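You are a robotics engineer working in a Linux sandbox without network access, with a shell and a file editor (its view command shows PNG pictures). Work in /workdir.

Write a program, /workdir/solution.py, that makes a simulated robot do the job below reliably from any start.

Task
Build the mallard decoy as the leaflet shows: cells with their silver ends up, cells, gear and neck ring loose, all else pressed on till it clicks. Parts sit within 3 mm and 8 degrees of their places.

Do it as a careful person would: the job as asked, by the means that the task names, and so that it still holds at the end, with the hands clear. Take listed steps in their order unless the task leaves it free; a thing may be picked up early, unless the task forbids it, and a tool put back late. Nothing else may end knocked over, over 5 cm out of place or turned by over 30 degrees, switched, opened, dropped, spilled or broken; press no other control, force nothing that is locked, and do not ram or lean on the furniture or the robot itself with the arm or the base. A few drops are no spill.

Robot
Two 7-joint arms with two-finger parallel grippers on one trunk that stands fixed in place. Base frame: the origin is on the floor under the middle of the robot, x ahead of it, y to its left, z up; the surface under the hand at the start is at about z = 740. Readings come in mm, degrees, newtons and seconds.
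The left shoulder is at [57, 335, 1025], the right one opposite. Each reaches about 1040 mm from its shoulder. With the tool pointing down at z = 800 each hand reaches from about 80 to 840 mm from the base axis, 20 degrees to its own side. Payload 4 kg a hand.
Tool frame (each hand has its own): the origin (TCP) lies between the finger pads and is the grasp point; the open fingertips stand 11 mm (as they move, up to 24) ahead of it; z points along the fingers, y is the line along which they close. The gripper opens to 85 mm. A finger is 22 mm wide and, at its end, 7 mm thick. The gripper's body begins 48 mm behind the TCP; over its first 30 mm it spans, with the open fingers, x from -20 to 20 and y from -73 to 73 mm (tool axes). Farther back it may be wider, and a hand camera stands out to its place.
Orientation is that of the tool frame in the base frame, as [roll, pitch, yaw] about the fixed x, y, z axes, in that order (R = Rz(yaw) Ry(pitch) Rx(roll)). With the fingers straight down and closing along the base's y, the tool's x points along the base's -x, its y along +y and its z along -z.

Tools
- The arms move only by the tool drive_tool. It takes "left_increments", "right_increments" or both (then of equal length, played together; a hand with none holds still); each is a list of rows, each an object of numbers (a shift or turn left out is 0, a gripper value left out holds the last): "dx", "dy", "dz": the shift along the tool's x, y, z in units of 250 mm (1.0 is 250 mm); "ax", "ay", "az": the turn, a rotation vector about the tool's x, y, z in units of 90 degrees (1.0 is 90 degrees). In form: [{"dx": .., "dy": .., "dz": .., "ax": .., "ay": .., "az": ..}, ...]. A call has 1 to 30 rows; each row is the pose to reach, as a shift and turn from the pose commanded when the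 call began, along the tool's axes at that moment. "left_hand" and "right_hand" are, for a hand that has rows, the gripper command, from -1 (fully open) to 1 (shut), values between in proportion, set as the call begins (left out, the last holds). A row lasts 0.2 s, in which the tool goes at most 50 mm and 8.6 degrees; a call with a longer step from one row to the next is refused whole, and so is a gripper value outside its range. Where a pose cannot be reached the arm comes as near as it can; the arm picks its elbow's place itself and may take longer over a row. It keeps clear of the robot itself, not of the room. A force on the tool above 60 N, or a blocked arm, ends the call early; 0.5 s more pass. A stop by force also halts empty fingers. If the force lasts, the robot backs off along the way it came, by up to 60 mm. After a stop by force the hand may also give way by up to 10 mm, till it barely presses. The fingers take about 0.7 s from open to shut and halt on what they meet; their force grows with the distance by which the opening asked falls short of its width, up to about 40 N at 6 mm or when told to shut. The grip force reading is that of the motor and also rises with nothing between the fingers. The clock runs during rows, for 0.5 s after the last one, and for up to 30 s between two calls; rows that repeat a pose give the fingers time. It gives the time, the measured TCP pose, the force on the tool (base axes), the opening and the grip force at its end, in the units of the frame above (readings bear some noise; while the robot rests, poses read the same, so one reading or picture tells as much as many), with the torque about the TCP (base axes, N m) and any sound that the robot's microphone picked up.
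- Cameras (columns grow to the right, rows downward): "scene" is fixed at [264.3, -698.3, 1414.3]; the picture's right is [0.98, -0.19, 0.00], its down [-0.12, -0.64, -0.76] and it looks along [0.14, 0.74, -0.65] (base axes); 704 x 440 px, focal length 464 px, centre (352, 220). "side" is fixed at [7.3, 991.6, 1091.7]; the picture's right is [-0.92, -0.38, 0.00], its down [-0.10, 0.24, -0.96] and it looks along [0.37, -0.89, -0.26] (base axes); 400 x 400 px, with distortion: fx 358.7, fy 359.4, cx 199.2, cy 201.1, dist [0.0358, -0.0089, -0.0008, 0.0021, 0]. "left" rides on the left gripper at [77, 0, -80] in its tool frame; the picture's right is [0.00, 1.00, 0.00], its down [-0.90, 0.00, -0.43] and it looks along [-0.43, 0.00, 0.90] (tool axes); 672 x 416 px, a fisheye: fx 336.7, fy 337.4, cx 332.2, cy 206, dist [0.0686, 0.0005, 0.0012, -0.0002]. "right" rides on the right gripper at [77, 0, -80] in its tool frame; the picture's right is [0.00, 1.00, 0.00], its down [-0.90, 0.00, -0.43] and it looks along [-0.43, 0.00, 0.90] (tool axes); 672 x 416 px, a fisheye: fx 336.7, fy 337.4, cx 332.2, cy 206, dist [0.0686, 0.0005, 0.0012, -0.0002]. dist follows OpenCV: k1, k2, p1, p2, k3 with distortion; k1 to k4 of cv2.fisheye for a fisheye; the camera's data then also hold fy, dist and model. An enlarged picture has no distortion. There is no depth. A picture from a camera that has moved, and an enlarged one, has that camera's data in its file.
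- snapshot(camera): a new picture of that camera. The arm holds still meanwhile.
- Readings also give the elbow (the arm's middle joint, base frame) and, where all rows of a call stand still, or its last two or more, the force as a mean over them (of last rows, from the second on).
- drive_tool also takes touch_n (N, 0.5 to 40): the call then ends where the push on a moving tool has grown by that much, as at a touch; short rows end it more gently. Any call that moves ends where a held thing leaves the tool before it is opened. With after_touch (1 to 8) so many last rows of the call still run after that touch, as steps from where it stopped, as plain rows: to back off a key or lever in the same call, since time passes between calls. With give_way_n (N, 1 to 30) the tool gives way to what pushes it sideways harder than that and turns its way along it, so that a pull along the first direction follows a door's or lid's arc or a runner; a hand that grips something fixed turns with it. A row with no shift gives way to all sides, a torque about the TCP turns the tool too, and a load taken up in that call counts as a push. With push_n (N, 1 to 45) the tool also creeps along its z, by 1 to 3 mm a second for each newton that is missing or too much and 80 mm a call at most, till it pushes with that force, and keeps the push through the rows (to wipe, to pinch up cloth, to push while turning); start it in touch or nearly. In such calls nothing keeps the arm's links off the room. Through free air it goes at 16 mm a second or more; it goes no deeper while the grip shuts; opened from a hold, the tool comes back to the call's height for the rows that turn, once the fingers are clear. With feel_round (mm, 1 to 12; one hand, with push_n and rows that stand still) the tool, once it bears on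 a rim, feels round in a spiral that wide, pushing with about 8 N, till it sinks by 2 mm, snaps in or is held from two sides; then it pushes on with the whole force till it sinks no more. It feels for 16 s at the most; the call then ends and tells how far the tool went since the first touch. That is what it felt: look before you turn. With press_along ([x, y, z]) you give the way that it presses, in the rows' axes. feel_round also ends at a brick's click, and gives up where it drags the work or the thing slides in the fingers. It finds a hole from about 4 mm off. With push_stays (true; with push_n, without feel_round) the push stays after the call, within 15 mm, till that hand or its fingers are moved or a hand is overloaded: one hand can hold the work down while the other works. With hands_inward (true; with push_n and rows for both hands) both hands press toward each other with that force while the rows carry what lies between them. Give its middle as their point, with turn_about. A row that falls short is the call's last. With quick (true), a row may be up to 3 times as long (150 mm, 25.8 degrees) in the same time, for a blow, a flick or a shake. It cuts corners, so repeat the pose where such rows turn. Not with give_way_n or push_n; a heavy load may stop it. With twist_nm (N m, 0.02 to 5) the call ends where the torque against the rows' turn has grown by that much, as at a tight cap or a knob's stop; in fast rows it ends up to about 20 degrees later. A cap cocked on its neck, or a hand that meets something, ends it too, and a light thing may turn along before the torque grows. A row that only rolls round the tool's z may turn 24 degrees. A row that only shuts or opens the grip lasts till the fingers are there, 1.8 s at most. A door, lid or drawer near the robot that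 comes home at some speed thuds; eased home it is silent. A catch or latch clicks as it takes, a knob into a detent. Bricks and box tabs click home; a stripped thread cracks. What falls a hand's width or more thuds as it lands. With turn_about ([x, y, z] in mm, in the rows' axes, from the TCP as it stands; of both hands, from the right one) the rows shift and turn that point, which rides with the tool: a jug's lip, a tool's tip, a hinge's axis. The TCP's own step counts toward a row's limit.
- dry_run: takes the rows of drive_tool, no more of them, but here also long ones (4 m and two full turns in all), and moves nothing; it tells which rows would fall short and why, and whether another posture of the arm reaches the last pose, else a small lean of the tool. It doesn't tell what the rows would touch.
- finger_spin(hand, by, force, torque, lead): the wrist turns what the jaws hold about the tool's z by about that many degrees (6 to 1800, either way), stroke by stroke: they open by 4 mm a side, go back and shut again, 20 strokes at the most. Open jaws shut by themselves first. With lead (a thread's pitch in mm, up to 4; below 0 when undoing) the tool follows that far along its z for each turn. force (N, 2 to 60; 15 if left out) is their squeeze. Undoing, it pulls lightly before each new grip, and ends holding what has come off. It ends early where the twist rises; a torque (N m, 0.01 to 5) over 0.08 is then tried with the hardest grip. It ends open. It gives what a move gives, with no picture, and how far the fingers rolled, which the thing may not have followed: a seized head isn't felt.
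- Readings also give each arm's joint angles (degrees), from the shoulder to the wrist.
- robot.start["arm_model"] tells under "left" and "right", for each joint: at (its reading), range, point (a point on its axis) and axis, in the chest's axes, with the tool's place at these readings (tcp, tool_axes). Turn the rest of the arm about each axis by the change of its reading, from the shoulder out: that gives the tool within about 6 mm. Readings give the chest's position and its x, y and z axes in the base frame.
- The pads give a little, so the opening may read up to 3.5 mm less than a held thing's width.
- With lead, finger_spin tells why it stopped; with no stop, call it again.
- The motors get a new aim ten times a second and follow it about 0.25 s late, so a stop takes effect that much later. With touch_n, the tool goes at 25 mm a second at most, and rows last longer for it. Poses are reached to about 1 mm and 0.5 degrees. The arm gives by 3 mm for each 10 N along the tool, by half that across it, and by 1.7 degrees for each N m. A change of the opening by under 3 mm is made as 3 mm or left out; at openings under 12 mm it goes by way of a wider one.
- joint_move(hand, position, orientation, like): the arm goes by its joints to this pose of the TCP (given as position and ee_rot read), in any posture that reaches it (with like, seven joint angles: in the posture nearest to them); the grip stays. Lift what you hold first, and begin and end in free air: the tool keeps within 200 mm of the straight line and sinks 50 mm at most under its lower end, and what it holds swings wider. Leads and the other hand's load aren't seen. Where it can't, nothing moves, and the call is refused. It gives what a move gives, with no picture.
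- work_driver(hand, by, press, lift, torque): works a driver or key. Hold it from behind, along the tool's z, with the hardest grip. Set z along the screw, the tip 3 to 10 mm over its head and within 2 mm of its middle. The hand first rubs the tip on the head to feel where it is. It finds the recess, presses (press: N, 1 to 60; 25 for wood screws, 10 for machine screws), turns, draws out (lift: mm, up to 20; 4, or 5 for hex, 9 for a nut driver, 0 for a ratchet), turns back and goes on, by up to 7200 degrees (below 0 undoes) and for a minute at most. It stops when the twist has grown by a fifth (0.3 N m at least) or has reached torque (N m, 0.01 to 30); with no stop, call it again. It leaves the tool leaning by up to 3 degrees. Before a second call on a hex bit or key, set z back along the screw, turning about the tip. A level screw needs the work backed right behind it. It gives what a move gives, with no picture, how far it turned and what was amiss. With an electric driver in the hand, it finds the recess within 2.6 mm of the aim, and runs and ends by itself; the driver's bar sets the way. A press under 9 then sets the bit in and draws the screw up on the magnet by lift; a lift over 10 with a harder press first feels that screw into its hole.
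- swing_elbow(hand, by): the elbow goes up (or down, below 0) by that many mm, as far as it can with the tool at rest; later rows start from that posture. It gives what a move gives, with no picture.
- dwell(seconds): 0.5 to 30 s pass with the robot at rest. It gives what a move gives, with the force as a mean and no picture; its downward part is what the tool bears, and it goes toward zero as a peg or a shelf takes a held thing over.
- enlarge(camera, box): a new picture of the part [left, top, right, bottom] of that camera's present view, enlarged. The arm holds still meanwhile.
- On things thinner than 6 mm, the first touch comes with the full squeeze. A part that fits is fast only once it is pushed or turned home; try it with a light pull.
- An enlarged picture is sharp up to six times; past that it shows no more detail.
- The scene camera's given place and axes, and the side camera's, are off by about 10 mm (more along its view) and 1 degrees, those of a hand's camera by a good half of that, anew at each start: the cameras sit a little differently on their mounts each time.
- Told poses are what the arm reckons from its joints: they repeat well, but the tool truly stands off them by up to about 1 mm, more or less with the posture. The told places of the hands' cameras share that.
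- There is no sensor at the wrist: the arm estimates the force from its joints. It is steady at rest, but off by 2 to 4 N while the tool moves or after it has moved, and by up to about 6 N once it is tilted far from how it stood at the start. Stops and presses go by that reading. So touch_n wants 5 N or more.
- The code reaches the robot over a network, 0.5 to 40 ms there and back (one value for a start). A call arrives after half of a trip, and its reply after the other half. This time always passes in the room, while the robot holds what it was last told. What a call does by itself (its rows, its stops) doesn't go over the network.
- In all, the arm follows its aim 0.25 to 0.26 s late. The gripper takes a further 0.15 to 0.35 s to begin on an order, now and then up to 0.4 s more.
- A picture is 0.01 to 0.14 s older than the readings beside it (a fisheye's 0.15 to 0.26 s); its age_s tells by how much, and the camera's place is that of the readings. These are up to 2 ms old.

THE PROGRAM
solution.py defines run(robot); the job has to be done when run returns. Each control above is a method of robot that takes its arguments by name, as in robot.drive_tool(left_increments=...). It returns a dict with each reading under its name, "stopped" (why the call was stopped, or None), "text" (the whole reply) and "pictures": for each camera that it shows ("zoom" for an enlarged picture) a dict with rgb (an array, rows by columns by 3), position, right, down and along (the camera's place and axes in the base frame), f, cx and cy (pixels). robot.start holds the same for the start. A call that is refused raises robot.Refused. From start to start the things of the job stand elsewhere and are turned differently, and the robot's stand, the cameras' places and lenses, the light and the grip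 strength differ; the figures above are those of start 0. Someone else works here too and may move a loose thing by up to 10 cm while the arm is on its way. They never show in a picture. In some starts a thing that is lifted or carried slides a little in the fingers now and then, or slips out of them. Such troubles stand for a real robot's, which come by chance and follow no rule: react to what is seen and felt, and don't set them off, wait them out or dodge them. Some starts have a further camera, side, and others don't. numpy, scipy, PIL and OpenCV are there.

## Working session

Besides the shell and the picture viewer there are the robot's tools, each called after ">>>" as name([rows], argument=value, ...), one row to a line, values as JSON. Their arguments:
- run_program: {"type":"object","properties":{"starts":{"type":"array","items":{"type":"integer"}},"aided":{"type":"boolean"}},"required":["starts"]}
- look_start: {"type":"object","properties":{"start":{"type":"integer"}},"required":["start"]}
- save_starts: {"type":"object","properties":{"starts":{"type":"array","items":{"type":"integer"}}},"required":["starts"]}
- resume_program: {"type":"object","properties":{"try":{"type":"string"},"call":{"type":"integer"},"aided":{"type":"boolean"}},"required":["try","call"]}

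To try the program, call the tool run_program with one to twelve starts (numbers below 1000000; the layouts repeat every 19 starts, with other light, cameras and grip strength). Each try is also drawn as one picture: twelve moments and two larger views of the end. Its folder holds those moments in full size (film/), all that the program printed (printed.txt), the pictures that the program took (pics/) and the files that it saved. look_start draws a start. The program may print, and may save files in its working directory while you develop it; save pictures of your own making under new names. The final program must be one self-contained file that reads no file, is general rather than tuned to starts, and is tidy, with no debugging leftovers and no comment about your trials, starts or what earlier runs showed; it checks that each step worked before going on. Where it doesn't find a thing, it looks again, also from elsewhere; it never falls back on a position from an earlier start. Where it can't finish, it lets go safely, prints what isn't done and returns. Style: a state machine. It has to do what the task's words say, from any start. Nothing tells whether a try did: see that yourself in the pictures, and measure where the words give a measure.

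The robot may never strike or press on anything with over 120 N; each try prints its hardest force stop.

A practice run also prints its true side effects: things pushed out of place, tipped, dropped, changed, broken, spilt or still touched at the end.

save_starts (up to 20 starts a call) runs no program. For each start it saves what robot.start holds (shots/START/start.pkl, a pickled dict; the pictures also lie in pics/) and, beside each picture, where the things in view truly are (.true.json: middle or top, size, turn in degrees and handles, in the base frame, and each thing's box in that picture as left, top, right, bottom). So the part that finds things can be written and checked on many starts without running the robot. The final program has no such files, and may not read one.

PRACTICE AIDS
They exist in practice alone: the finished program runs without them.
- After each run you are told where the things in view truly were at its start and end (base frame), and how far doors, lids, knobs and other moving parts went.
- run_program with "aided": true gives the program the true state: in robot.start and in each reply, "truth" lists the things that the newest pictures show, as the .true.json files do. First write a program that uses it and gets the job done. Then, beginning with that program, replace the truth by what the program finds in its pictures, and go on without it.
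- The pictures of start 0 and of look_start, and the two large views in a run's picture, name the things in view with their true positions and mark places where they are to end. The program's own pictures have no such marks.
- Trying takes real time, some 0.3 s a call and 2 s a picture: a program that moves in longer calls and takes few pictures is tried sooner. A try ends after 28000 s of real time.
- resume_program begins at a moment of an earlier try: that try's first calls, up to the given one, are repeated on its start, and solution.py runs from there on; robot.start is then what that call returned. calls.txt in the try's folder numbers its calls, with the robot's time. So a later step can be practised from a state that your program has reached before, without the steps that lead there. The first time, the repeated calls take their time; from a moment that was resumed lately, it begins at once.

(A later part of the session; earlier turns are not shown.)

```bash
cd /workdir && cat src/70_job.py
```

```text
# ----------------------------------------------------------------------------
# The job, as a state machine: each state is a method that returns the next one
# ----------------------------------------------------------------------------


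class Job:
    MOST_ATTEMPTS, MOST_MISSES = 14, 5
    GRIP_PRESS_N, FULL_PRESS_N = 26.0, 50.0
    # Turn, and shifts along the tool's x and y, of the poses from which a thing may be looked at.
    LOOKOUTS = ((0, 25, 0), (0, 65, 0), (0, -20, 0), (0, 25, 130), (0, 25, -130), (60, 25, 0), (-60, 25, 0))

    def __init__(self, robot):
        self.arms = [Arm(robot, hand) for hand in HANDS]
        self.arms[0].other, self.arms[1].other = self.arms[::-1]
        self.arm, self.scene = self.arms[0], Scene()
        self.views = []
        self.part = self.grip = self.stop = self.goal = self.lift = self.slide = None
        self.snaps = self.presses = self.misses = 0
        self.felt_home = False

    def run(self):
        state = self.survey
        while state is not None:
            state = state()

    # -- moves and looks that several states share ---------------------------

    def take(self, arm):
        """Makes an arm the working one, with the other out of its way."""
        if gap(arm.other.aim, arm.other.home)[0] > 10.0:
            arm.other.travel(arm.other.home, self.scene.terrain())
        self.arm = arm

    def go(self, goal, opening=None):
        return self.arm.travel(goal, self.scene.terrain(), opening)

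    def standoff(self, tool, opening):
        """The tool, drawn back along its z until the fingers are clear of everything."""
        tools = np.array([tool @ shift(z=-back) for back in range(10, 100, 4)])
        room = self.scene.terrain().headroom(apply(tools, hand_clouds(opening)[0]), 14)
        return tools[np.argmax(room >= min(8.0, room.max()))]

    def let_go(self):
        self.arm.set_opening(self.grip.opening)
        self.arm.move(self.standoff(self.arm.aim, self.grip.opening), 8.0)

    def lookouts(self, thing, point, tool, opening=None):
        """Poses near the tool's from which to look at a thing round a point, the best first."""
        arm, scene = self.arm, self.scene
        upright = turn(np.cross(tool[:3, 2], -Z), max(angle_between(tool[:3, 2], -Z) - 30.0, 0.0)) @ pose(tool[:3, :3])
        tools = np.array([shift(*point) @ upright @ turn(Z, yaw) @ shift(-x, -y, -130.0) for yaw, x, y in self.LOOKOUTS] + [tool])
        tools = arm.raised(tools, scene.terrain(), arm.cloud(opening or 0))
        sights = [scene.screen(Sight(t, arm.mount, round(opening or arm.width)), thing) for t in tools]
        shares = np.array([trace(sight, scene.body(thing.kind), thing.place, 200)[2] for sight in sights])
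        slants = np.array([angle_between(sight.camera[:3, 3] - point, Z) for sight in sights])
        merits = np.minimum(shares, 0.7) if thing.on_table else np.minimum(shares, 0.4) + np.minimum(slants, 24.0) / 40.0
        return tools[np.argsort(0.02 * np.arange(len(tools)) - merits - arm.reaches(tools))]

    def look(self, thing, point, tool, opening=None):
        """Goes to a lookout and follows all that it shows on the table; gives the view."""
        self.go(tool, opening)
        view = self.arm.photograph(point, min(thing.kind.body.radius + 80.0, 150.0))
        self.scene.update(view)
        return view

    def inspect(self, thing, point, tool, opening=None):
        return self.look(thing, point, self.lookouts(thing, point, tool, opening)[0], opening)

    def clicked(self):
        """Whether the part has been heard to snap in since it was brought to its seat."""
        return sum(arm.snaps for arm in self.arms) > self.snaps

    def holding(self):
        return abs(self.arm.width + 1.0 - self.grip.width) < 4.0

    def ill_held(self):
        """Whether the part has turned in the fingers or keeps missing its seat, so that it had better be taken anew."""
        return self.misses >= self.MOST_MISSES or gap(inverse(self.part.in_hand), self.grip.tool)[1] > 6.0

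    def placing(self, height):
        """The tool's pose that holds the part so high above its stop."""
        return shift(z=height) @ self.stop.located(self.scene.hull) @ self.goal @ inverse(self.part.in_hand)

    def height(self):
        """How far the held part is above its stop."""
        return self.arm.tool[2, 3] - self.placing(0.0)[2, 3]

    # -- getting to know the table --------------------------------------------

    def survey(self):
        for arm in self.arms:
            self.take(arm)
            for x in (400.0, 660.0):
                below = np.array([x, arm.side * 300.0, TABLE_Z])
                self.go(frame(-X, -Z, below + 540.0 * Z) @ inverse(CAMERA_MOUNT), FULL_OPENING)
                self.views.append((arm, arm.photograph(below, 400.0)))
        self.scene.detect([view for _, view in self.views], HULL, slack=8.0)
        return self.calibrate

    def calibrate(self):
        """Finds out how each camera sits on its hand, from three views of the hull."""
        hull, waiting = self.scene.hull, [arm for arm in self.arms if not arm.calibrated]
        if not waiting:
            return self.inventory
        hull.attempts += 1
        if hull.attempts > self.MOST_ATTEMPTS or not hull.seen and not self.search([hull]):
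            return self.give_up
        arm, deck, views, fits = waiting[-1], shift(*apply(hull.place, (0.0, 0.0, DECK))), [], []
        self.take(arm)
        for yaw, aside in ((-90.0, 0.0), (0.0, 130.0), (90.0, 0.0)):
            tool = arm.vantage(deck[:3, 3], 310.0, yaw * arm.side, -aside * arm.side)
            if tool is not None and self.go(tool):
                views.append(arm.photograph(deck[:3, 3], 190.0))
                fit = hunt(views[-1], HULL.body, hull.place, deck, (25, 25, 0, 0, 0, 3), (9, 9, 9, 1, 1, 2), keep=1)
                fits.append(refine(views[-1:], HULL.body, fit.place, deck, (9, 9, 9, 1, 1, 2), 1.5, 900))
                if fits[-1].support < Scene.KEPT:
                    hull.seen = False
                    return self.calibrate
        if len(fits) > 1:
            mount, misfit = calibrate(views, fits, deck)
            if misfit < 3.0:
                arm.mount, arm.calibrated = mount, True
                self.views += [(arm, view) for view in views]
        return self.calibrate

    def inventory(self):
        scene, views = self.scene, [view for _, view in self.views]
        for arm, view in self.views:
            view.camera = view.tool @ arm.mount
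        scene.follow(views[-1], scene.hull)
        scene.find_leaflet(views)
        for kind in sorted({t.kind for t in scene.parts + scene.others}, key=lambda k: -k.body.radius):
            scene.detect(views, kind)
        self.views = []
        self.search([t for t in (scene.hull, *scene.parts) if not t.seen])
        scene.stake_out()
        return self.choose

    def search(self, things):
        """Looks for things where they were last, then all over the table; tells whether all were found."""
        last = [t.middle * [1, 1, 0] + TABLE_Z * Z for t in things if t.place is not None]
        table = [np.array([x, side * y, TABLE_Z]) for side in BOTH_WAYS for x, y in
                 ((330, 130), (330, 450), (600, 450), (600, 130), (820, 400))]
        table.sort(key=lambda point: min((np.linalg.norm(point - p) for p in last), default=0.0))
        for point in last + table + last:
            if all(t.seen for t in things):
                break
            views = list(self.circle(point))
            for kind in sorted({t.kind for t in things}, key=lambda k: -k.body.radius):
                self.scene.detect(views, kind, around=point)
        return all(t.seen for t in things)

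    def circle(self, point):
        """Views of the table round a point from three sides."""
        for yaw, aside in ((0.0, 140.0), (0.0, -140.0), (75.0, 140.0)):
            for arm in sorted(self.arms, key=lambda arm: (arm.load is not None, -arm.side * point[1])):
                tool = arm.vantage(point, 400.0, yaw * arm.side, aside * arm.side)
                if tool is not None:
                    self.take(arm)
                    self.go(tool)
                    view = arm.photograph(point, 240.0)
                    self.scene.update(view)
                    yield view
                    break

    # -- one part after the other ---------------------------------------------

    def choose(self):
        """Decides what to do next about the first step that isn't done."""
        scene, hull = self.scene, self.scene.hull
        waiting = [part for part in scene.parts if part.seat is None]
        if not waiting:
            return self.finish
        step = next(step for step in STEPS if waiting[0].kind in step)
        due = [part for part in waiting if part.kind in step]
        if not self.search([t for t in (hull, *due) if not t.seen]):
            return self.give_up
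        awkward = [part for part in due if Planner(self.arms, scene, part).awkwardness() > Planner.AWKWARD]
        self.part = min(due, key=lambda part: (part.on_table, part in awkward, part is not self.part,
                                               np.linalg.norm(part.middle - hull.middle)))
        self.part.attempts += 1
        if self.part.attempts > self.MOST_ATTEMPTS:
            return self.give_up
        for arm in self.arms:
            if arm.load is not None:
                self.take(arm)
                return self.carry
        self.slide = Planner(self.arms, scene, hull).slide(due) if awkward else None
        if self.slide is not None and self.plan_grasp(hull) or self.plan_grasp(self.part):
            return self.approach
        return self.tow

    def plan_grasp(self, thing):
        plan = Planner(self.arms, self.scene, thing).pick()
        if plan is not None:
            self.part, self.grip = thing, plan[1]
            self.take(plan[0])
        return plan is not None

    def approach(self):
        """Looks at the part and its neighbours from above the grip."""
        part, grip, planned = self.part, self.grip, self.part.place
        self.inspect(part, apply(planned, grip.tool[:3, 3]), planned @ grip.tool, grip.opening)
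        if part.seen and max(gap(planned, part.place)) < 15.0 and Planner(self.arms, self.scene, part).allows(self.arm, grip):
            return self.grasp
        return self.choose

    def grasp(self):
        arm, scene, part, grip, planned = self.arm, self.scene, self.part, self.grip, self.part.place
        hover = self.standoff(planned @ grip.tool, grip.opening)
        if not self.go(hover):
            return self.choose
        if part.on_table:
            scene.follow(arm.photograph(apply(planned, grip.tool[:3, 3]), min(part.kind.body.radius + 25.0, 90.0)), part)
        if not part.seen or max(gap(planned, part.place)) > 4.0:
            return self.choose
        tool = part.place @ grip.tool
        if arm.feel(tool, 5.0) > 1.5:
            arm.move(hover, 8.0)
            return self.choose
        arm.set_opening(0.0)
        if not self.holding():
            self.let_go()
            return self.choose
        if part is scene.hull:
            return self.drag
        error = to_step(inverse(tool) @ arm.tool)
        if part.on_table:
            arm.move(shift(z=25.0) @ arm.aim, 8.0)
        elif arm.feel(shift(z=part.kind.entry + 15.0) @ arm.aim) > 15.0 and self.holding():
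            self.let_go()
            return self.press if part.kind.crown else self.choose
        scene.board(part, None)
        arm.load, part.in_hand, self.misses = part, shift(-error[0], 0.0, -error[2]) @ inverse(grip.tool), 0
        return self.carry

    def drag(self):
        """Slides the hull over the table to where there is room to work."""
        arm, hull, start = self.arm, self.scene.hull, self.arm.tool
        arm.move(shift(*self.slide) @ arm.aim, 8.0)
        self.scene.put(hull, shift(*((arm.tool - start)[:3, 3] * [1, 1, 0])) @ hull.place)
        self.let_go()
        self.inspect(hull, hull.middle, arm.aim)
        return self.choose

    def tow(self):
        """Draws a part that can't be gripped into the open, under the tips of the shut fingers."""
        scene, part, planned = self.scene, self.part, self.part.place
        plan = Planner(self.arms, scene, part).tow() if part.on_table else None
        if plan is None:
            scene.board(part, None)
            part.seen = False
            return self.choose
        arm, tool, way = plan
        self.take(arm)
        self.inspect(part, part.middle, tool, 0.0)
        if not part.seen or max(gap(planned, part.place)) > 4.0:
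            return self.choose
        if self.go(shift(z=12.0) @ tool) and arm.feel(shift(z=-5.0) @ tool) < 9.0:
            bearing = shift(z=arm.tool[2, 3] - tool[2, 3] - 5.0 * arm.GIVE) @ tool
            arm.play([bearing, *arm.steps(bearing, shift(*way) @ bearing, 4.0)])
            part.place = shift(*way) @ part.place
        arm.move(shift(z=25.0) @ arm.aim, 8.0)
        part.seen = False
        return self.choose

    def carry(self):
        """Takes the part to above its next stop and looks at both."""
        if not self.holding():
            return self.recover
        scene, part, planned = self.scene, self.part, self.scene.hull.place
        self.stop, self.goal, self.lift = Planner(self.arms, scene, part).place(self.arm, self.grip, self.ill_held())
        if not self.stop.on_hull:
            return self.set_down
        view = self.inspect(scene.hull, apply(self.stop.located(scene.hull), part.kind.entry * Z), self.placing(0.0))
        if not self.holding():
            return self.recover
        scene.follow_load(view, part)
        return self.insert if scene.hull.seen and max(gap(planned, scene.hull.place)) < 10.0 else self.choose

    def set_down(self):
        """Stands or lays the part on the table, to be taken anew."""
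        arm, scene, part = self.arm, self.scene, self.part
        arrived = self.go(self.placing(self.lift + 25.0))
        if not self.holding():
            return self.recover
        if not arrived:
            return self.choose
        scene.follow_load(arm.photograph(apply(arm.tool @ part.in_hand, part.kind.body.centre), part.kind.body.radius + 30.0), part)
        arm.move(self.placing(self.lift + 12.0), 5.0)
        arm.feel(self.placing(self.lift - 1.5 * (self.lift == 0.0)))
        if self.height() > self.lift + 5.0:
            arm.move(self.placing(self.lift + 40.0))
            return self.choose
        scene.put(part, self.stop.place)
        arm.load = part.in_hand = None
        self.let_go()
        return self.choose

    def insert(self):
        """Looks at the part over its seat, and feels it in; after a miss it tries again, a little aside."""
        arm, scene, part, kind = self.arm, self.scene, self.part, self.part.kind
        arrived = self.go(self.placing(kind.entry + 8.0))
        if not self.holding():
            return self.recover
        mouth = apply(self.stop.located(scene.hull), kind.entry * Z)
        view = arm.photograph(mouth, kind.body.radius + 40.0)
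        scene.follow_load(view, part, self.misses > 0)
        if (not scene.follow_hull(view, mouth) or not arrived or self.ill_held()
                or max(gap(arm.aim, self.placing(kind.entry + 8.0))) > 8.0):
            return self.choose
        self.snaps, self.presses = sum(arm.snaps for arm in self.arms), 0
        aside = shift(*apply(turn(Z, 120.0 * self.misses + 50.0 * part.attempts), 0.8 * (self.misses > 1) * X))
        arm.move(aside @ self.placing(kind.entry + 3.0), 3.0)
        arm.feel(aside @ self.placing(self.lift - 1.0 * (self.lift == 0.0)), 2.0)
        if self.lift == 0.0 and self.height() < kind.entry - 2.0 and not self.clicked():
            arm.press(self.GRIP_PRESS_N if kind.clicks else 12.0, self.placing(-0.7 if kind.clicks else 1.5)[2, 3])
        self.felt_home = self.height() < 2.0
        if self.clicked() or self.height() < max(kind.entry - 7.0, self.lift + 2.0, 3.0):
            return self.release
        self.misses += 1
        arm.move(self.placing(kind.entry + 8.0), 5.0)
        return self.insert

    def release(self):
        self.scene.board(self.part, self.stop.place @ self.goal)
        self.arm.load = self.part.in_hand = None
        self.let_go()
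        return self.check

    def check(self):
        """Looks whether the part sits in its seat."""
        scene, part, kind = self.scene, self.part, self.part.kind
        views = (self.look(part, part.middle, tool) for tool in self.lookouts(part, part.middle, self.arm.aim)[:3])
        shown = any(scene.follow_rider(view, part) for view in views)
        distance, angle = gap(self.stop.place @ self.goal, part.on_hull)
        if self.clicked() if kind.clicks else shown and distance < (6.0 if self.felt_home else 2.5) and angle < 45.0:
            part.seat = self.stop.place
            scene.board(part, part.seat @ self.goal)
        elif not shown:
            scene.board(part, None)
            part.seen = False
        elif kind.crown and angle < 10.0 and self.presses < 2:
            return self.press
        return self.choose

    def press(self):
        """Presses the part home with shut fingers."""
        part, kind = self.part, self.part.kind
        proud = part.on_hull[2, 3] - self.stop.place[2, 3]
        plan = Planner(self.arms, self.scene, part).fingertip(apply(part.place, kind.crown), -proud * Z)
        self.presses += 1
        if plan is None:
            return self.choose
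        arm, tool = plan
        self.take(arm)
        if self.go(shift(z=12.0) @ tool, 0.0):
            home = tool[2, 3] - proud
            arm.feel(shift(z=-proud - 3.0) @ tool)
            if not self.clicked():
                arm.press(self.FULL_PRESS_N, home + (-4.0 if kind.clicks else 1.5))
            self.felt_home = abs(arm.tool[2, 3] - home) < 2.0
            arm.move(shift(z=20.0) @ tool)
        return self.check

    def recover(self):
        """The part is no longer in the hand."""
        arm, part = self.arm, self.part
        part.place, part.seen = part.kind.level(arm.tool @ part.in_hand), False
        arm.load = part.in_hand = None
        return self.choose

    def give_up(self):
        """Puts what is in a hand back where it came from."""
        for arm in self.arms:
            if arm.load is not None:
                self.take(arm)
                tool = arm.load.place @ inverse(arm.load.in_hand)
                self.go(shift(z=25.0) @ tool)
                arm.feel(tool)
                arm.load.in_hand = arm.load = None
                self.let_go()
        print("Not done:", ", ".join(part.kind.name for part in self.scene.parts if part.seat is None))
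        return self.finish

    def finish(self):
        for arm in self.arms:
            arm.travel(arm.home, self.scene.terrain())


def run(robot):
    Job(robot).run()
```

```bash
cd /workdir && cat src/35_parts.py
```

```text
# ----------------------------------------------------------------------------
# The kit, measured in each part's own frame: z is up and x is forward once it is fitted
# ----------------------------------------------------------------------------

DECK = 85.0
CELL_HOLES = [(x, y) for x in (-46.0, -20.0) for y in (-16.0, 16.0)]
LID_POST, MOTOR_HOLE, RECEIVER_SLOT = (-33.0, 0.0), (16.0, 0.0), (49.0, 0.0)
TAIL_PEG, NECK_POST = (-119.0, 0.0), (110.0, 0.0)
WING_PEGS = {1: (-4.0, 77.0), -1: (-4.0, -77.0)}
SOCKET = oblong(5.4, 5.4, 0)


def hull_body():
    solids = [egg(135, 62, 50, (0, 0, DECK), -90, 0, 48, 2.3), brick(84.6, 54.6, 0, 10, edge=2.5),
              egg(27.5, 41.2, 30.5, (*NECK_POST, 81), -46, 40), rod(7, 100, 125, NECK_POST, 1.2),
              rod(3, DECK, 110, LID_POST, 1.2), peg(5, DECK, 96, TAIL_PEG, 1.5)]
    solids += [rod(2.6, DECK, 92, (x, y), 1.2) for x in (-60, 44) for y in (-35, 35)]
    for at in WING_PEGS.values():
        solids += [peg(5, 81, 93, at, 1.5), brick(12, 12, 69, 81, at, 2)]
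    lines = [oval(135, 62, DECK, sides=48, power=2.3), oblong(62, 30, DECK, (2, 0)),
             circle(13.4, DECK, MOTOR_HOLE), oblong(8.4, 13.4, DECK, RECEIVER_SLOT)]
    return Body(solids, lines + [circle(7.6, DECK, at) for at in CELL_HOLES])


def back_body():
    dome = np.vstack([oval(89.3 * math.cos(t) ** 0.835, 56.7 * math.cos(t) ** 0.835, 52.6 * math.sin(t) ** 0.835,
                           sides=40, power=2.3) for t in np.radians(np.linspace(0, 88, 12))])
    handle = slab([(-33.4, 44), (33.4, 44), (20.1, 70.4), (-20.1, 70.4)], 12.2, 2.2)
    row = oval(67.7, 42.3, 40.7, sides=112, power=2.3)
    feathers = [apply(shift(*at) @ turn(Z, heading(along)) @ turn(X, 47), oval(10, 4.15, 0, sides=16))
                for at, along in zip(row[::8], (np.roll(row, -1, 0) - np.roll(row, 1, 0))[::8])]
    return Body([dome, apply(turn(X, 90), handle)], [oblong(32.2, 6.1, 51.2, corner=2.2), *feathers], roughness=0.2)


def head_body():
    bill = apply(shift(44.9, 0, 32.1) @ turn(Y, 13.1), brick(19.1, 10, -3.4, 3.4, edge=2.5, corner=7.3))
    bump = apply(shift(35.4, 0, 37.9) @ turn(Y, 24.8), egg(16, 8.85, 6.55, (0, 0, 0), sides=12))
    eyes = [egg(3.3, 3.3, 3.3, (14, y, 48), sides=12) for y in (-17, 17)]
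    return Body([rod(18, 0, 32), egg(30, 21.5, 25, (3, 0, 39.1)), bill, bump, *eyes], [circle(8.6, 0)])


def tail_body():
    wedge = slab([(-13.9, 1.4), (-13.9, 18.4), (-34.2, 22.7), (-29.8, 13.5), (-24.4, 1.4)], 34, 1.4)
    fan = slab([(x, side * y) for x, y in ((12, 17.1), (0, 19.4), (-15, 2)) for side in (1, -1)], 3.3, 1.2)
    return Body([brick(13.6, 17, 0, 19.8, edge=1.4), apply(turn(X, 90), wedge),
                 apply(shift(-44.5, 0, 23) @ turn(Y, 17.6), fan)], [SOCKET])


def wing_body(side):
    corners = [(-13.8, 12.8), (-35, 31.1), (-34.7, 90.1), (-18.3, 136.3), (-14.9, 137.7), (16.5, 109.4),
               (28.5, 49.7), (13.4, 12.7)]
    solids = [brick(12, 12, 0, 20.3, edge=1.5), slab(corners, 3, 1) + [0, 0, 1.6]]
    stripes = [oblong(half, 26.1, 3.2, (-19.9, 58)) for half in (7.9, 11.1)]
    return Body([s * [1, side, 1] for s in solids], [SOCKET, *(s * [1, side, 1] for s in stripes)])


@dataclass(eq=False)
class Grip:
    """The tool's pose in a part's frame, the width between the pads, and the opening to come and go with."""

    tool: np.ndarray
    width: int
    opening: int
    cost: float = 0.0


def pinches(across, width, shapes, cost=0.0, centre=(0.0, 0.0, 0.0), ways=(1,), spare=9):
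    """Grips that close along `across`, each with the camera on either side.

    A shape is (tilt, low, far): the tool's tilt from the part's z, the height of the fingertips'
    lower corner, and how far their upper corner passes the part's axis.
    """
    grips = []
    for way in ways:
        for tilt, low, far in shapes:
            corner = shift(*centre) @ frame(way * across, -Z) @ shift(-far, 0, -low - PAD_WIDTH * math.sin(math.radians(tilt)))
            tool = corner @ turn(Y, -tilt) @ shift(PAD_WIDTH / 2, 0, -fingertip(width))
            grips += [Grip(tool @ turn(Z, roll), width, width + spare, cost) for roll in (0, 180)]
    return grips


def watchable(grips):
    """The grips, dearer where the camera looks along a slender part and can't tell how it leans."""
    slants = [angle_between((grip.tool @ CAMERA_MOUNT)[:3, 3], Z) for grip in grips]
    return [replace(grip, cost=grip.cost + np.clip(26.0 - slant, 0.0, 12.0) / 7.0) for grip, slant in zip(grips, slants)]


def from_above(low):
    return [(0, low, 11.0), (15, low, 13.5), (30, low, 14.5), (45, low, 13.0)]


def from_the_side(far):
    """Shapes for a part that may lie, with the fingertips that far past its axis."""
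    return [(30, 20, far), (45, 18, far), (60, 14, far), (90, 9, far), (120, 12, far - 11)]


def resting(body, rotation):
    """The body's pose when it rests on the origin, turned that way."""
    points = apply(rotation, body.points)
    return shift(*-apply(rotation, body.centre)[:2], -points[:, 2].min()) @ rotation


@dataclass(eq=False)
class Kind:
    """What is known of a kind of thing before any picture is taken."""

    name: str
    body: Body
    keys: tuple = ()      # patches that give it away: (colour, point, least and most area)
    core: tuple = None    # a colour and a point at which it shows from all sides, if not the first key's
    turns: int = 1        # into how many equal steps a turn about its z falls
    lying: tuple = ()     # rotations in which it may rest, besides upright
    waist: float = None   # the middle of its length, if it looks nearly the same end for end
    token: tuple = None   # a colour, and points just under its surface, that tell the ends apart
    hollow: Body = None   # or else what shows inside it from below
    grips: tuple = ()
    play: float = 5.0     # how much less deep than that a grip still holds
    flanks: tuple = ()    # where else it can be pinched: (direction, width, point)
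    seats: tuple = ()     # where it belongs, in the hull's frame
    entry: float = 0.0    # how far above its seat it first meets the hull
    early: float = 0.0    # how far above its seat it may be let go
    drop: float = 0.0     # how far above the table it may be let go
    crown: tuple = None   # where a fingertip may press it home
    clicks: bool = False

    @cached_property
    def rests(self):
        return [resting(self.body, rotation) for rotation in (np.eye(4), *self.lying)]

    @cached_property
    def symmetries(self):
        return np.array([turn(Z, 360.0 * i / self.turns) for i in range(self.turns)])

    @cached_property
    def end_for_end(self):
        return shift(z=self.waist) @ turn(X, 180) @ shift(z=-self.waist)

    @cached_property
    def attitudes(self):
        """Rotations, evenly spread over all that look different."""
        angles = np.arange(0.0, 360.0, ATTITUDE_PITCH)
        spins = {tilt: max(1, round(len(angles) * math.sin(math.radians(tilt)) / self.turns)) for tilt in angles[angles <= 180]}
        return [turn(Z, yaw) @ turn(Y, tilt) @ turn(Z, 360.0 * i / count / self.turns)
                for tilt, count in spins.items() for i in range(count) for yaw in angles]

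    @cached_property
    def cramped_grips(self):
        """Grips for when something stands close by."""
        return [Grip(grip.tool @ shift(z=-back), grip.width, grip.width + 5, grip.cost + 1.0 + back / self.play)
                for grip in self.grips for back in (0.0, self.play)]

    @cached_property
    def odd_grips(self):
        """Grips from all round, for when it has tumbled."""
        grips = [Grip(shift(*point) @ frame(across, np.roll(across, 1)) @ turn(Y, tilt) @ turn(Z, roll)
                      @ shift(x, 0, past - fingertip(width)), width, round(width) + 10, 3.0 + abs(x) / 10 - past / 7)
                 for across, width, point in self.flanks for tilt in range(0, 360, 15) for roll in (0, 180)
                 for x in (-10, 0, 10) for past in (-12, -5, -1, 3, 7)]
        return [grip for grip in grips if self.takes(grip)]

    def takes(self, grip):
        """Whether both pads meet it, and nothing else of the hand does."""
        points = apply(inverse(grip.tool), self.body.skin)
        pinched = points[(np.abs(points[:, 0]) < 8.0) & (points[:, 2] < fingertip(grip.width) - 3.0), 1]
        return (min(pinched.max(initial=0.0), -pinched.min(initial=0.0)) > grip.width / 2 - 0.3
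                and hand_body(grip.opening).distance(points[::5]).min() > 2.0)

    def level(self, place):
        """The nearest pose in which it rests on the table."""
        rest = max((r @ s for r in self.rests for s in self.symmetries), key=lambda r: r[2, :3] @ place[2, :3])
        flat = place @ inverse(rest)
        return shift(*flat[:2, 3], TABLE_Z) @ turn(Z, heading(flat[:, 0])) @ rest

    def askew(self, place):
        """Whether it is a part, and doesn't lie on the table in one of its rests."""
        distance, angle = gap(place, self.level(place))
        return bool(self.seats) and (distance > 3.0 or angle > 5.0)


ROUND = 24
ATTITUDE_PITCH = 22.5
ON_SIDE = turn(Y, 90)
BOTH_WAYS = (1, -1)
HEAD_ON_CHEEK = np.array([0.0, 0.0, 0.0, 83.8, 8.2, -7.85])

HULL = Kind(
    "hull", hull_body(), [("chestnut", (*NECK_POST, 101), 900, 7000), ("white", (0, 0, DECK), 6000, 30000)],
    grips=[grip for side, at in WING_PEGS.items()
           for grip in pinches(X, 24, [(0, 70, 9), (15, 70, 9.5), (30, 69, 9)], centre=(*at, 0), ways=(side,))]
    + pinches(Y, 10, from_above(87)[:3], 1.0, (*TAIL_PEG, 0), BOTH_WAYS)
    + pinches(Y, 14, from_above(103)[:3], 3.0, (*NECK_POST, 0), BOTH_WAYS))
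BLOCK = Kind(
    "drilled block", Body([brick(75, 20, 0, 22)], [circle(8, 22, (x, 0)) for x in (-54, -18, 18, 54)]),
    [("pale", (0, 0, 22), 1500, 7500)], turns=2)
TIN = Kind(
    "tin", Body([rod(33, 0, 60, top=1.5)]),
    [("green", (0, 0, 60), 2500, 8000), ("chestnut", (0, 0, 60), 2500, 8000)], turns=ROUND)
LEAFLET = Kind("leaflet", Body([], bulk=[np.vstack([box((0, 193), (-210, 210), (0,)), box((152,), (-210, 210), (265,))])]))

CELL = Kind(
    "cell", Body([rod(7, 0, 48), rod(2.55, 48, 50, top=0.3)], [circle(7.02, 34.2), circle(7, 48)]),
    [("orange", (0, 0, 17), 25, 800)], turns=ROUND, lying=[ON_SIDE],
    waist=24.0, token=("orange", np.vstack([circle(6.7, z) for z in range(3, 12, 2)])),
    grips=watchable(pinches(Y, 14, from_above(36)[:3]) + pinches(Y, 14, from_the_side(5), 0.5)), play=2.0,
    flanks=[(Y, 14, (0, 0, 24))],
    seats=[shift(x, y, 61) for x, y in CELL_HOLES], entry=24, early=17, crown=(0, 0, 50))
LID = Kind(
    "cell lid", Body([brick(24.5, 27.5, 0, 13, edge=2, corner=5.4)]),
    [("yellow", (0, 0, 13), 1000, 4500)], turns=2, lying=[ON_SIDE, turn(X, 90), turn(X, 180)],
    waist=6.5, hollow=Body([], [circle(3.3, 1.7)], [rod(5.3, 1.7, 11)]),
    grips=pinches(X, 49, from_above(2.5)) + pinches(Y, 55, from_above(2.5)),
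    flanks=[(X, 49, (0, 0, 6.5)), (Y, 55, (0, 0, 6.5))],
    seats=[shift(*LID_POST, 103)], entry=7, crown=(0, 0, 13), clicks=True)
MOTOR = Kind(
    "motor", Body([rod(13, 0, 37.8, top=0.25, bottom=1.5), rod(3, 37.8, 50, top=1)], [circle(13, 1.5), circle(13, 37.5)]),
    [("steel", (0, 0, 25), 60, 1600)], turns=ROUND, lying=[ON_SIDE],
    waist=18.9, token=("steel", np.vstack([circle(2.7, z) for z in range(40, 49)])),
    grips=watchable(pinches(Y, 26, [(0, 26, 11), (15, 26, 11), *from_the_side(11)])), play=7.0,
    flanks=[(Y, 26, (0, 0, 19))],
    seats=[shift(*MOTOR_HOLE, 61)], entry=24, early=14, crown=(0, 0, 50), clicks=True)
RECEIVER = Kind(
    "receiver", Body([brick(8, 13, 0, 39.8, edge=1.2), egg(3, 3, 3, (0, 0, 38.4), sides=12)]),
    [("blue", (0, 0, 24), 150, 2200)], turns=2, lying=[ON_SIDE, turn(X, 90)],
    waist=19.9, token=("steel", egg(2.7, 2.7, 2.7, (0, 0, 38.4), 36, sides=20)),
    grips=watchable(pinches(Y, 26, from_above(27)[:2] + from_the_side(6))
                    + pinches(X, 16, from_above(27)[:2] + from_the_side(11))),
    flanks=[(X, 16, (0, 0, 20)), (Y, 26, (0, 0, 20))],
    seats=[shift(*RECEIVER_SLOT, 61)], entry=24, early=14, crown=(0, 0, 41.4), clicks=True)
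GEAR = Kind(
    "gear", Body([rod(16.1, 0, 9)], [circle(4.35, 9)], roughness=0.45),
    [("red", (0, 0, 9), 300, 1500)], turns=ROUND,
    grips=pinches(Y, 33, from_above(2)[:3]), play=2.5, flanks=[(Y, 32.2, (0, 0, 4.5))],
    seats=[shift(*MOTOR_HOLE, 99)], entry=12, early=6)
BACK = Kind(
    "back", back_body(), [("black", (0, 0, 68), 300, 2500)], ("taupe", (40, 0, 20)), turns=2,
    grips=pinches(Y, 12, from_above(55), spare=14), seats=[shift(-8, 0, DECK)], entry=7, crown=(0, 0, 72.8), clicks=True)
RING = Kind(
    "neck ring", Body([rod(18.5, 0, 9, top=0.4, bottom=0.4)], [circle(8.55, 9), circle(18.1, 9)]),
    [("white", (0, 0, 9), 300, 1400)], ("steel", (13, 0, 4.5)), turns=ROUND,
    grips=pinches(Y, 37, from_above(2)[:3]), play=2.5, flanks=[(Y, 37, (0, 0, 4.5))],
    seats=[shift(*NECK_POST, 101)], entry=24, early=8)
TAIL = Kind(
    "tail", tail_body(), [("black", (-9, 0, 19), 700, 3500)], ("black", (-5, 0, 10)), lying=[ON_SIDE],
    grips=pinches(Y, 34, from_above(5), ways=BOTH_WAYS), flanks=[(Y, 34, (0, 0, 10)), (Z, 19.8, (0, 0, 9.9))],
    seats=[shift(*TAIL_PEG, DECK)], entry=11, crown=(0, 0, 19.8), clicks=True)
HEAD = Kind(
    "head", head_body(), [("green", (2, 0, 34), 1200, 4500)],
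    lying=[from_step(HEAD_ON_CHEEK), from_step(HEAD_ON_CHEEK * [1, 1, 1, -1, 1, -1])],
    grips=pinches(Y, 43, [(0, 28, 11), (15, 26, 12), (30, 24, 13)], centre=(3, 0, 0), ways=BOTH_WAYS)
    + pinches(X, 36, [(60, -7.5, 6), (90, -5.5, 8), (110, -6, 2)], ways=BOTH_WAYS, spare=28), play=3.0,
    flanks=[(Y, 43, (3, 0, 39)), (X, 36, (0, 0, 8)), (Y, 36, (0, 0, 8))],
    seats=[shift(*NECK_POST, 110)], entry=15, drop=9, crown=(3, 0, 64), clicks=True)
LEFT_WING, RIGHT_WING = (Kind(
    f"{name} wing", wing_body(side), [("violet", (-19.9, side * 56, 3), 250, 1300)], ("taupe", (8, side * 60, 1.6)),
    lying=[turn(X, side * 90)],
    grips=pinches(X, 24, from_above(5), ways=BOTH_WAYS) + pinches(Y, 24, from_above(5), 0.5, ways=BOTH_WAYS),
    flanks=[(X, 24, (0, 0, 11)), (X, 65.2, (-3.2, side * 50, 1.6))],
    seats=[shift(*WING_PEGS[side], 81)], entry=12, crown=(0, 0, 20.3), clicks=True)
    for name, side in (("left", 1), ("right", -1)))

STEPS = ([CELL] * 4, [LID], [MOTOR, RECEIVER], [GEAR], [BACK], [RING], [TAIL, HEAD], [LEFT_WING, RIGHT_WING])
```

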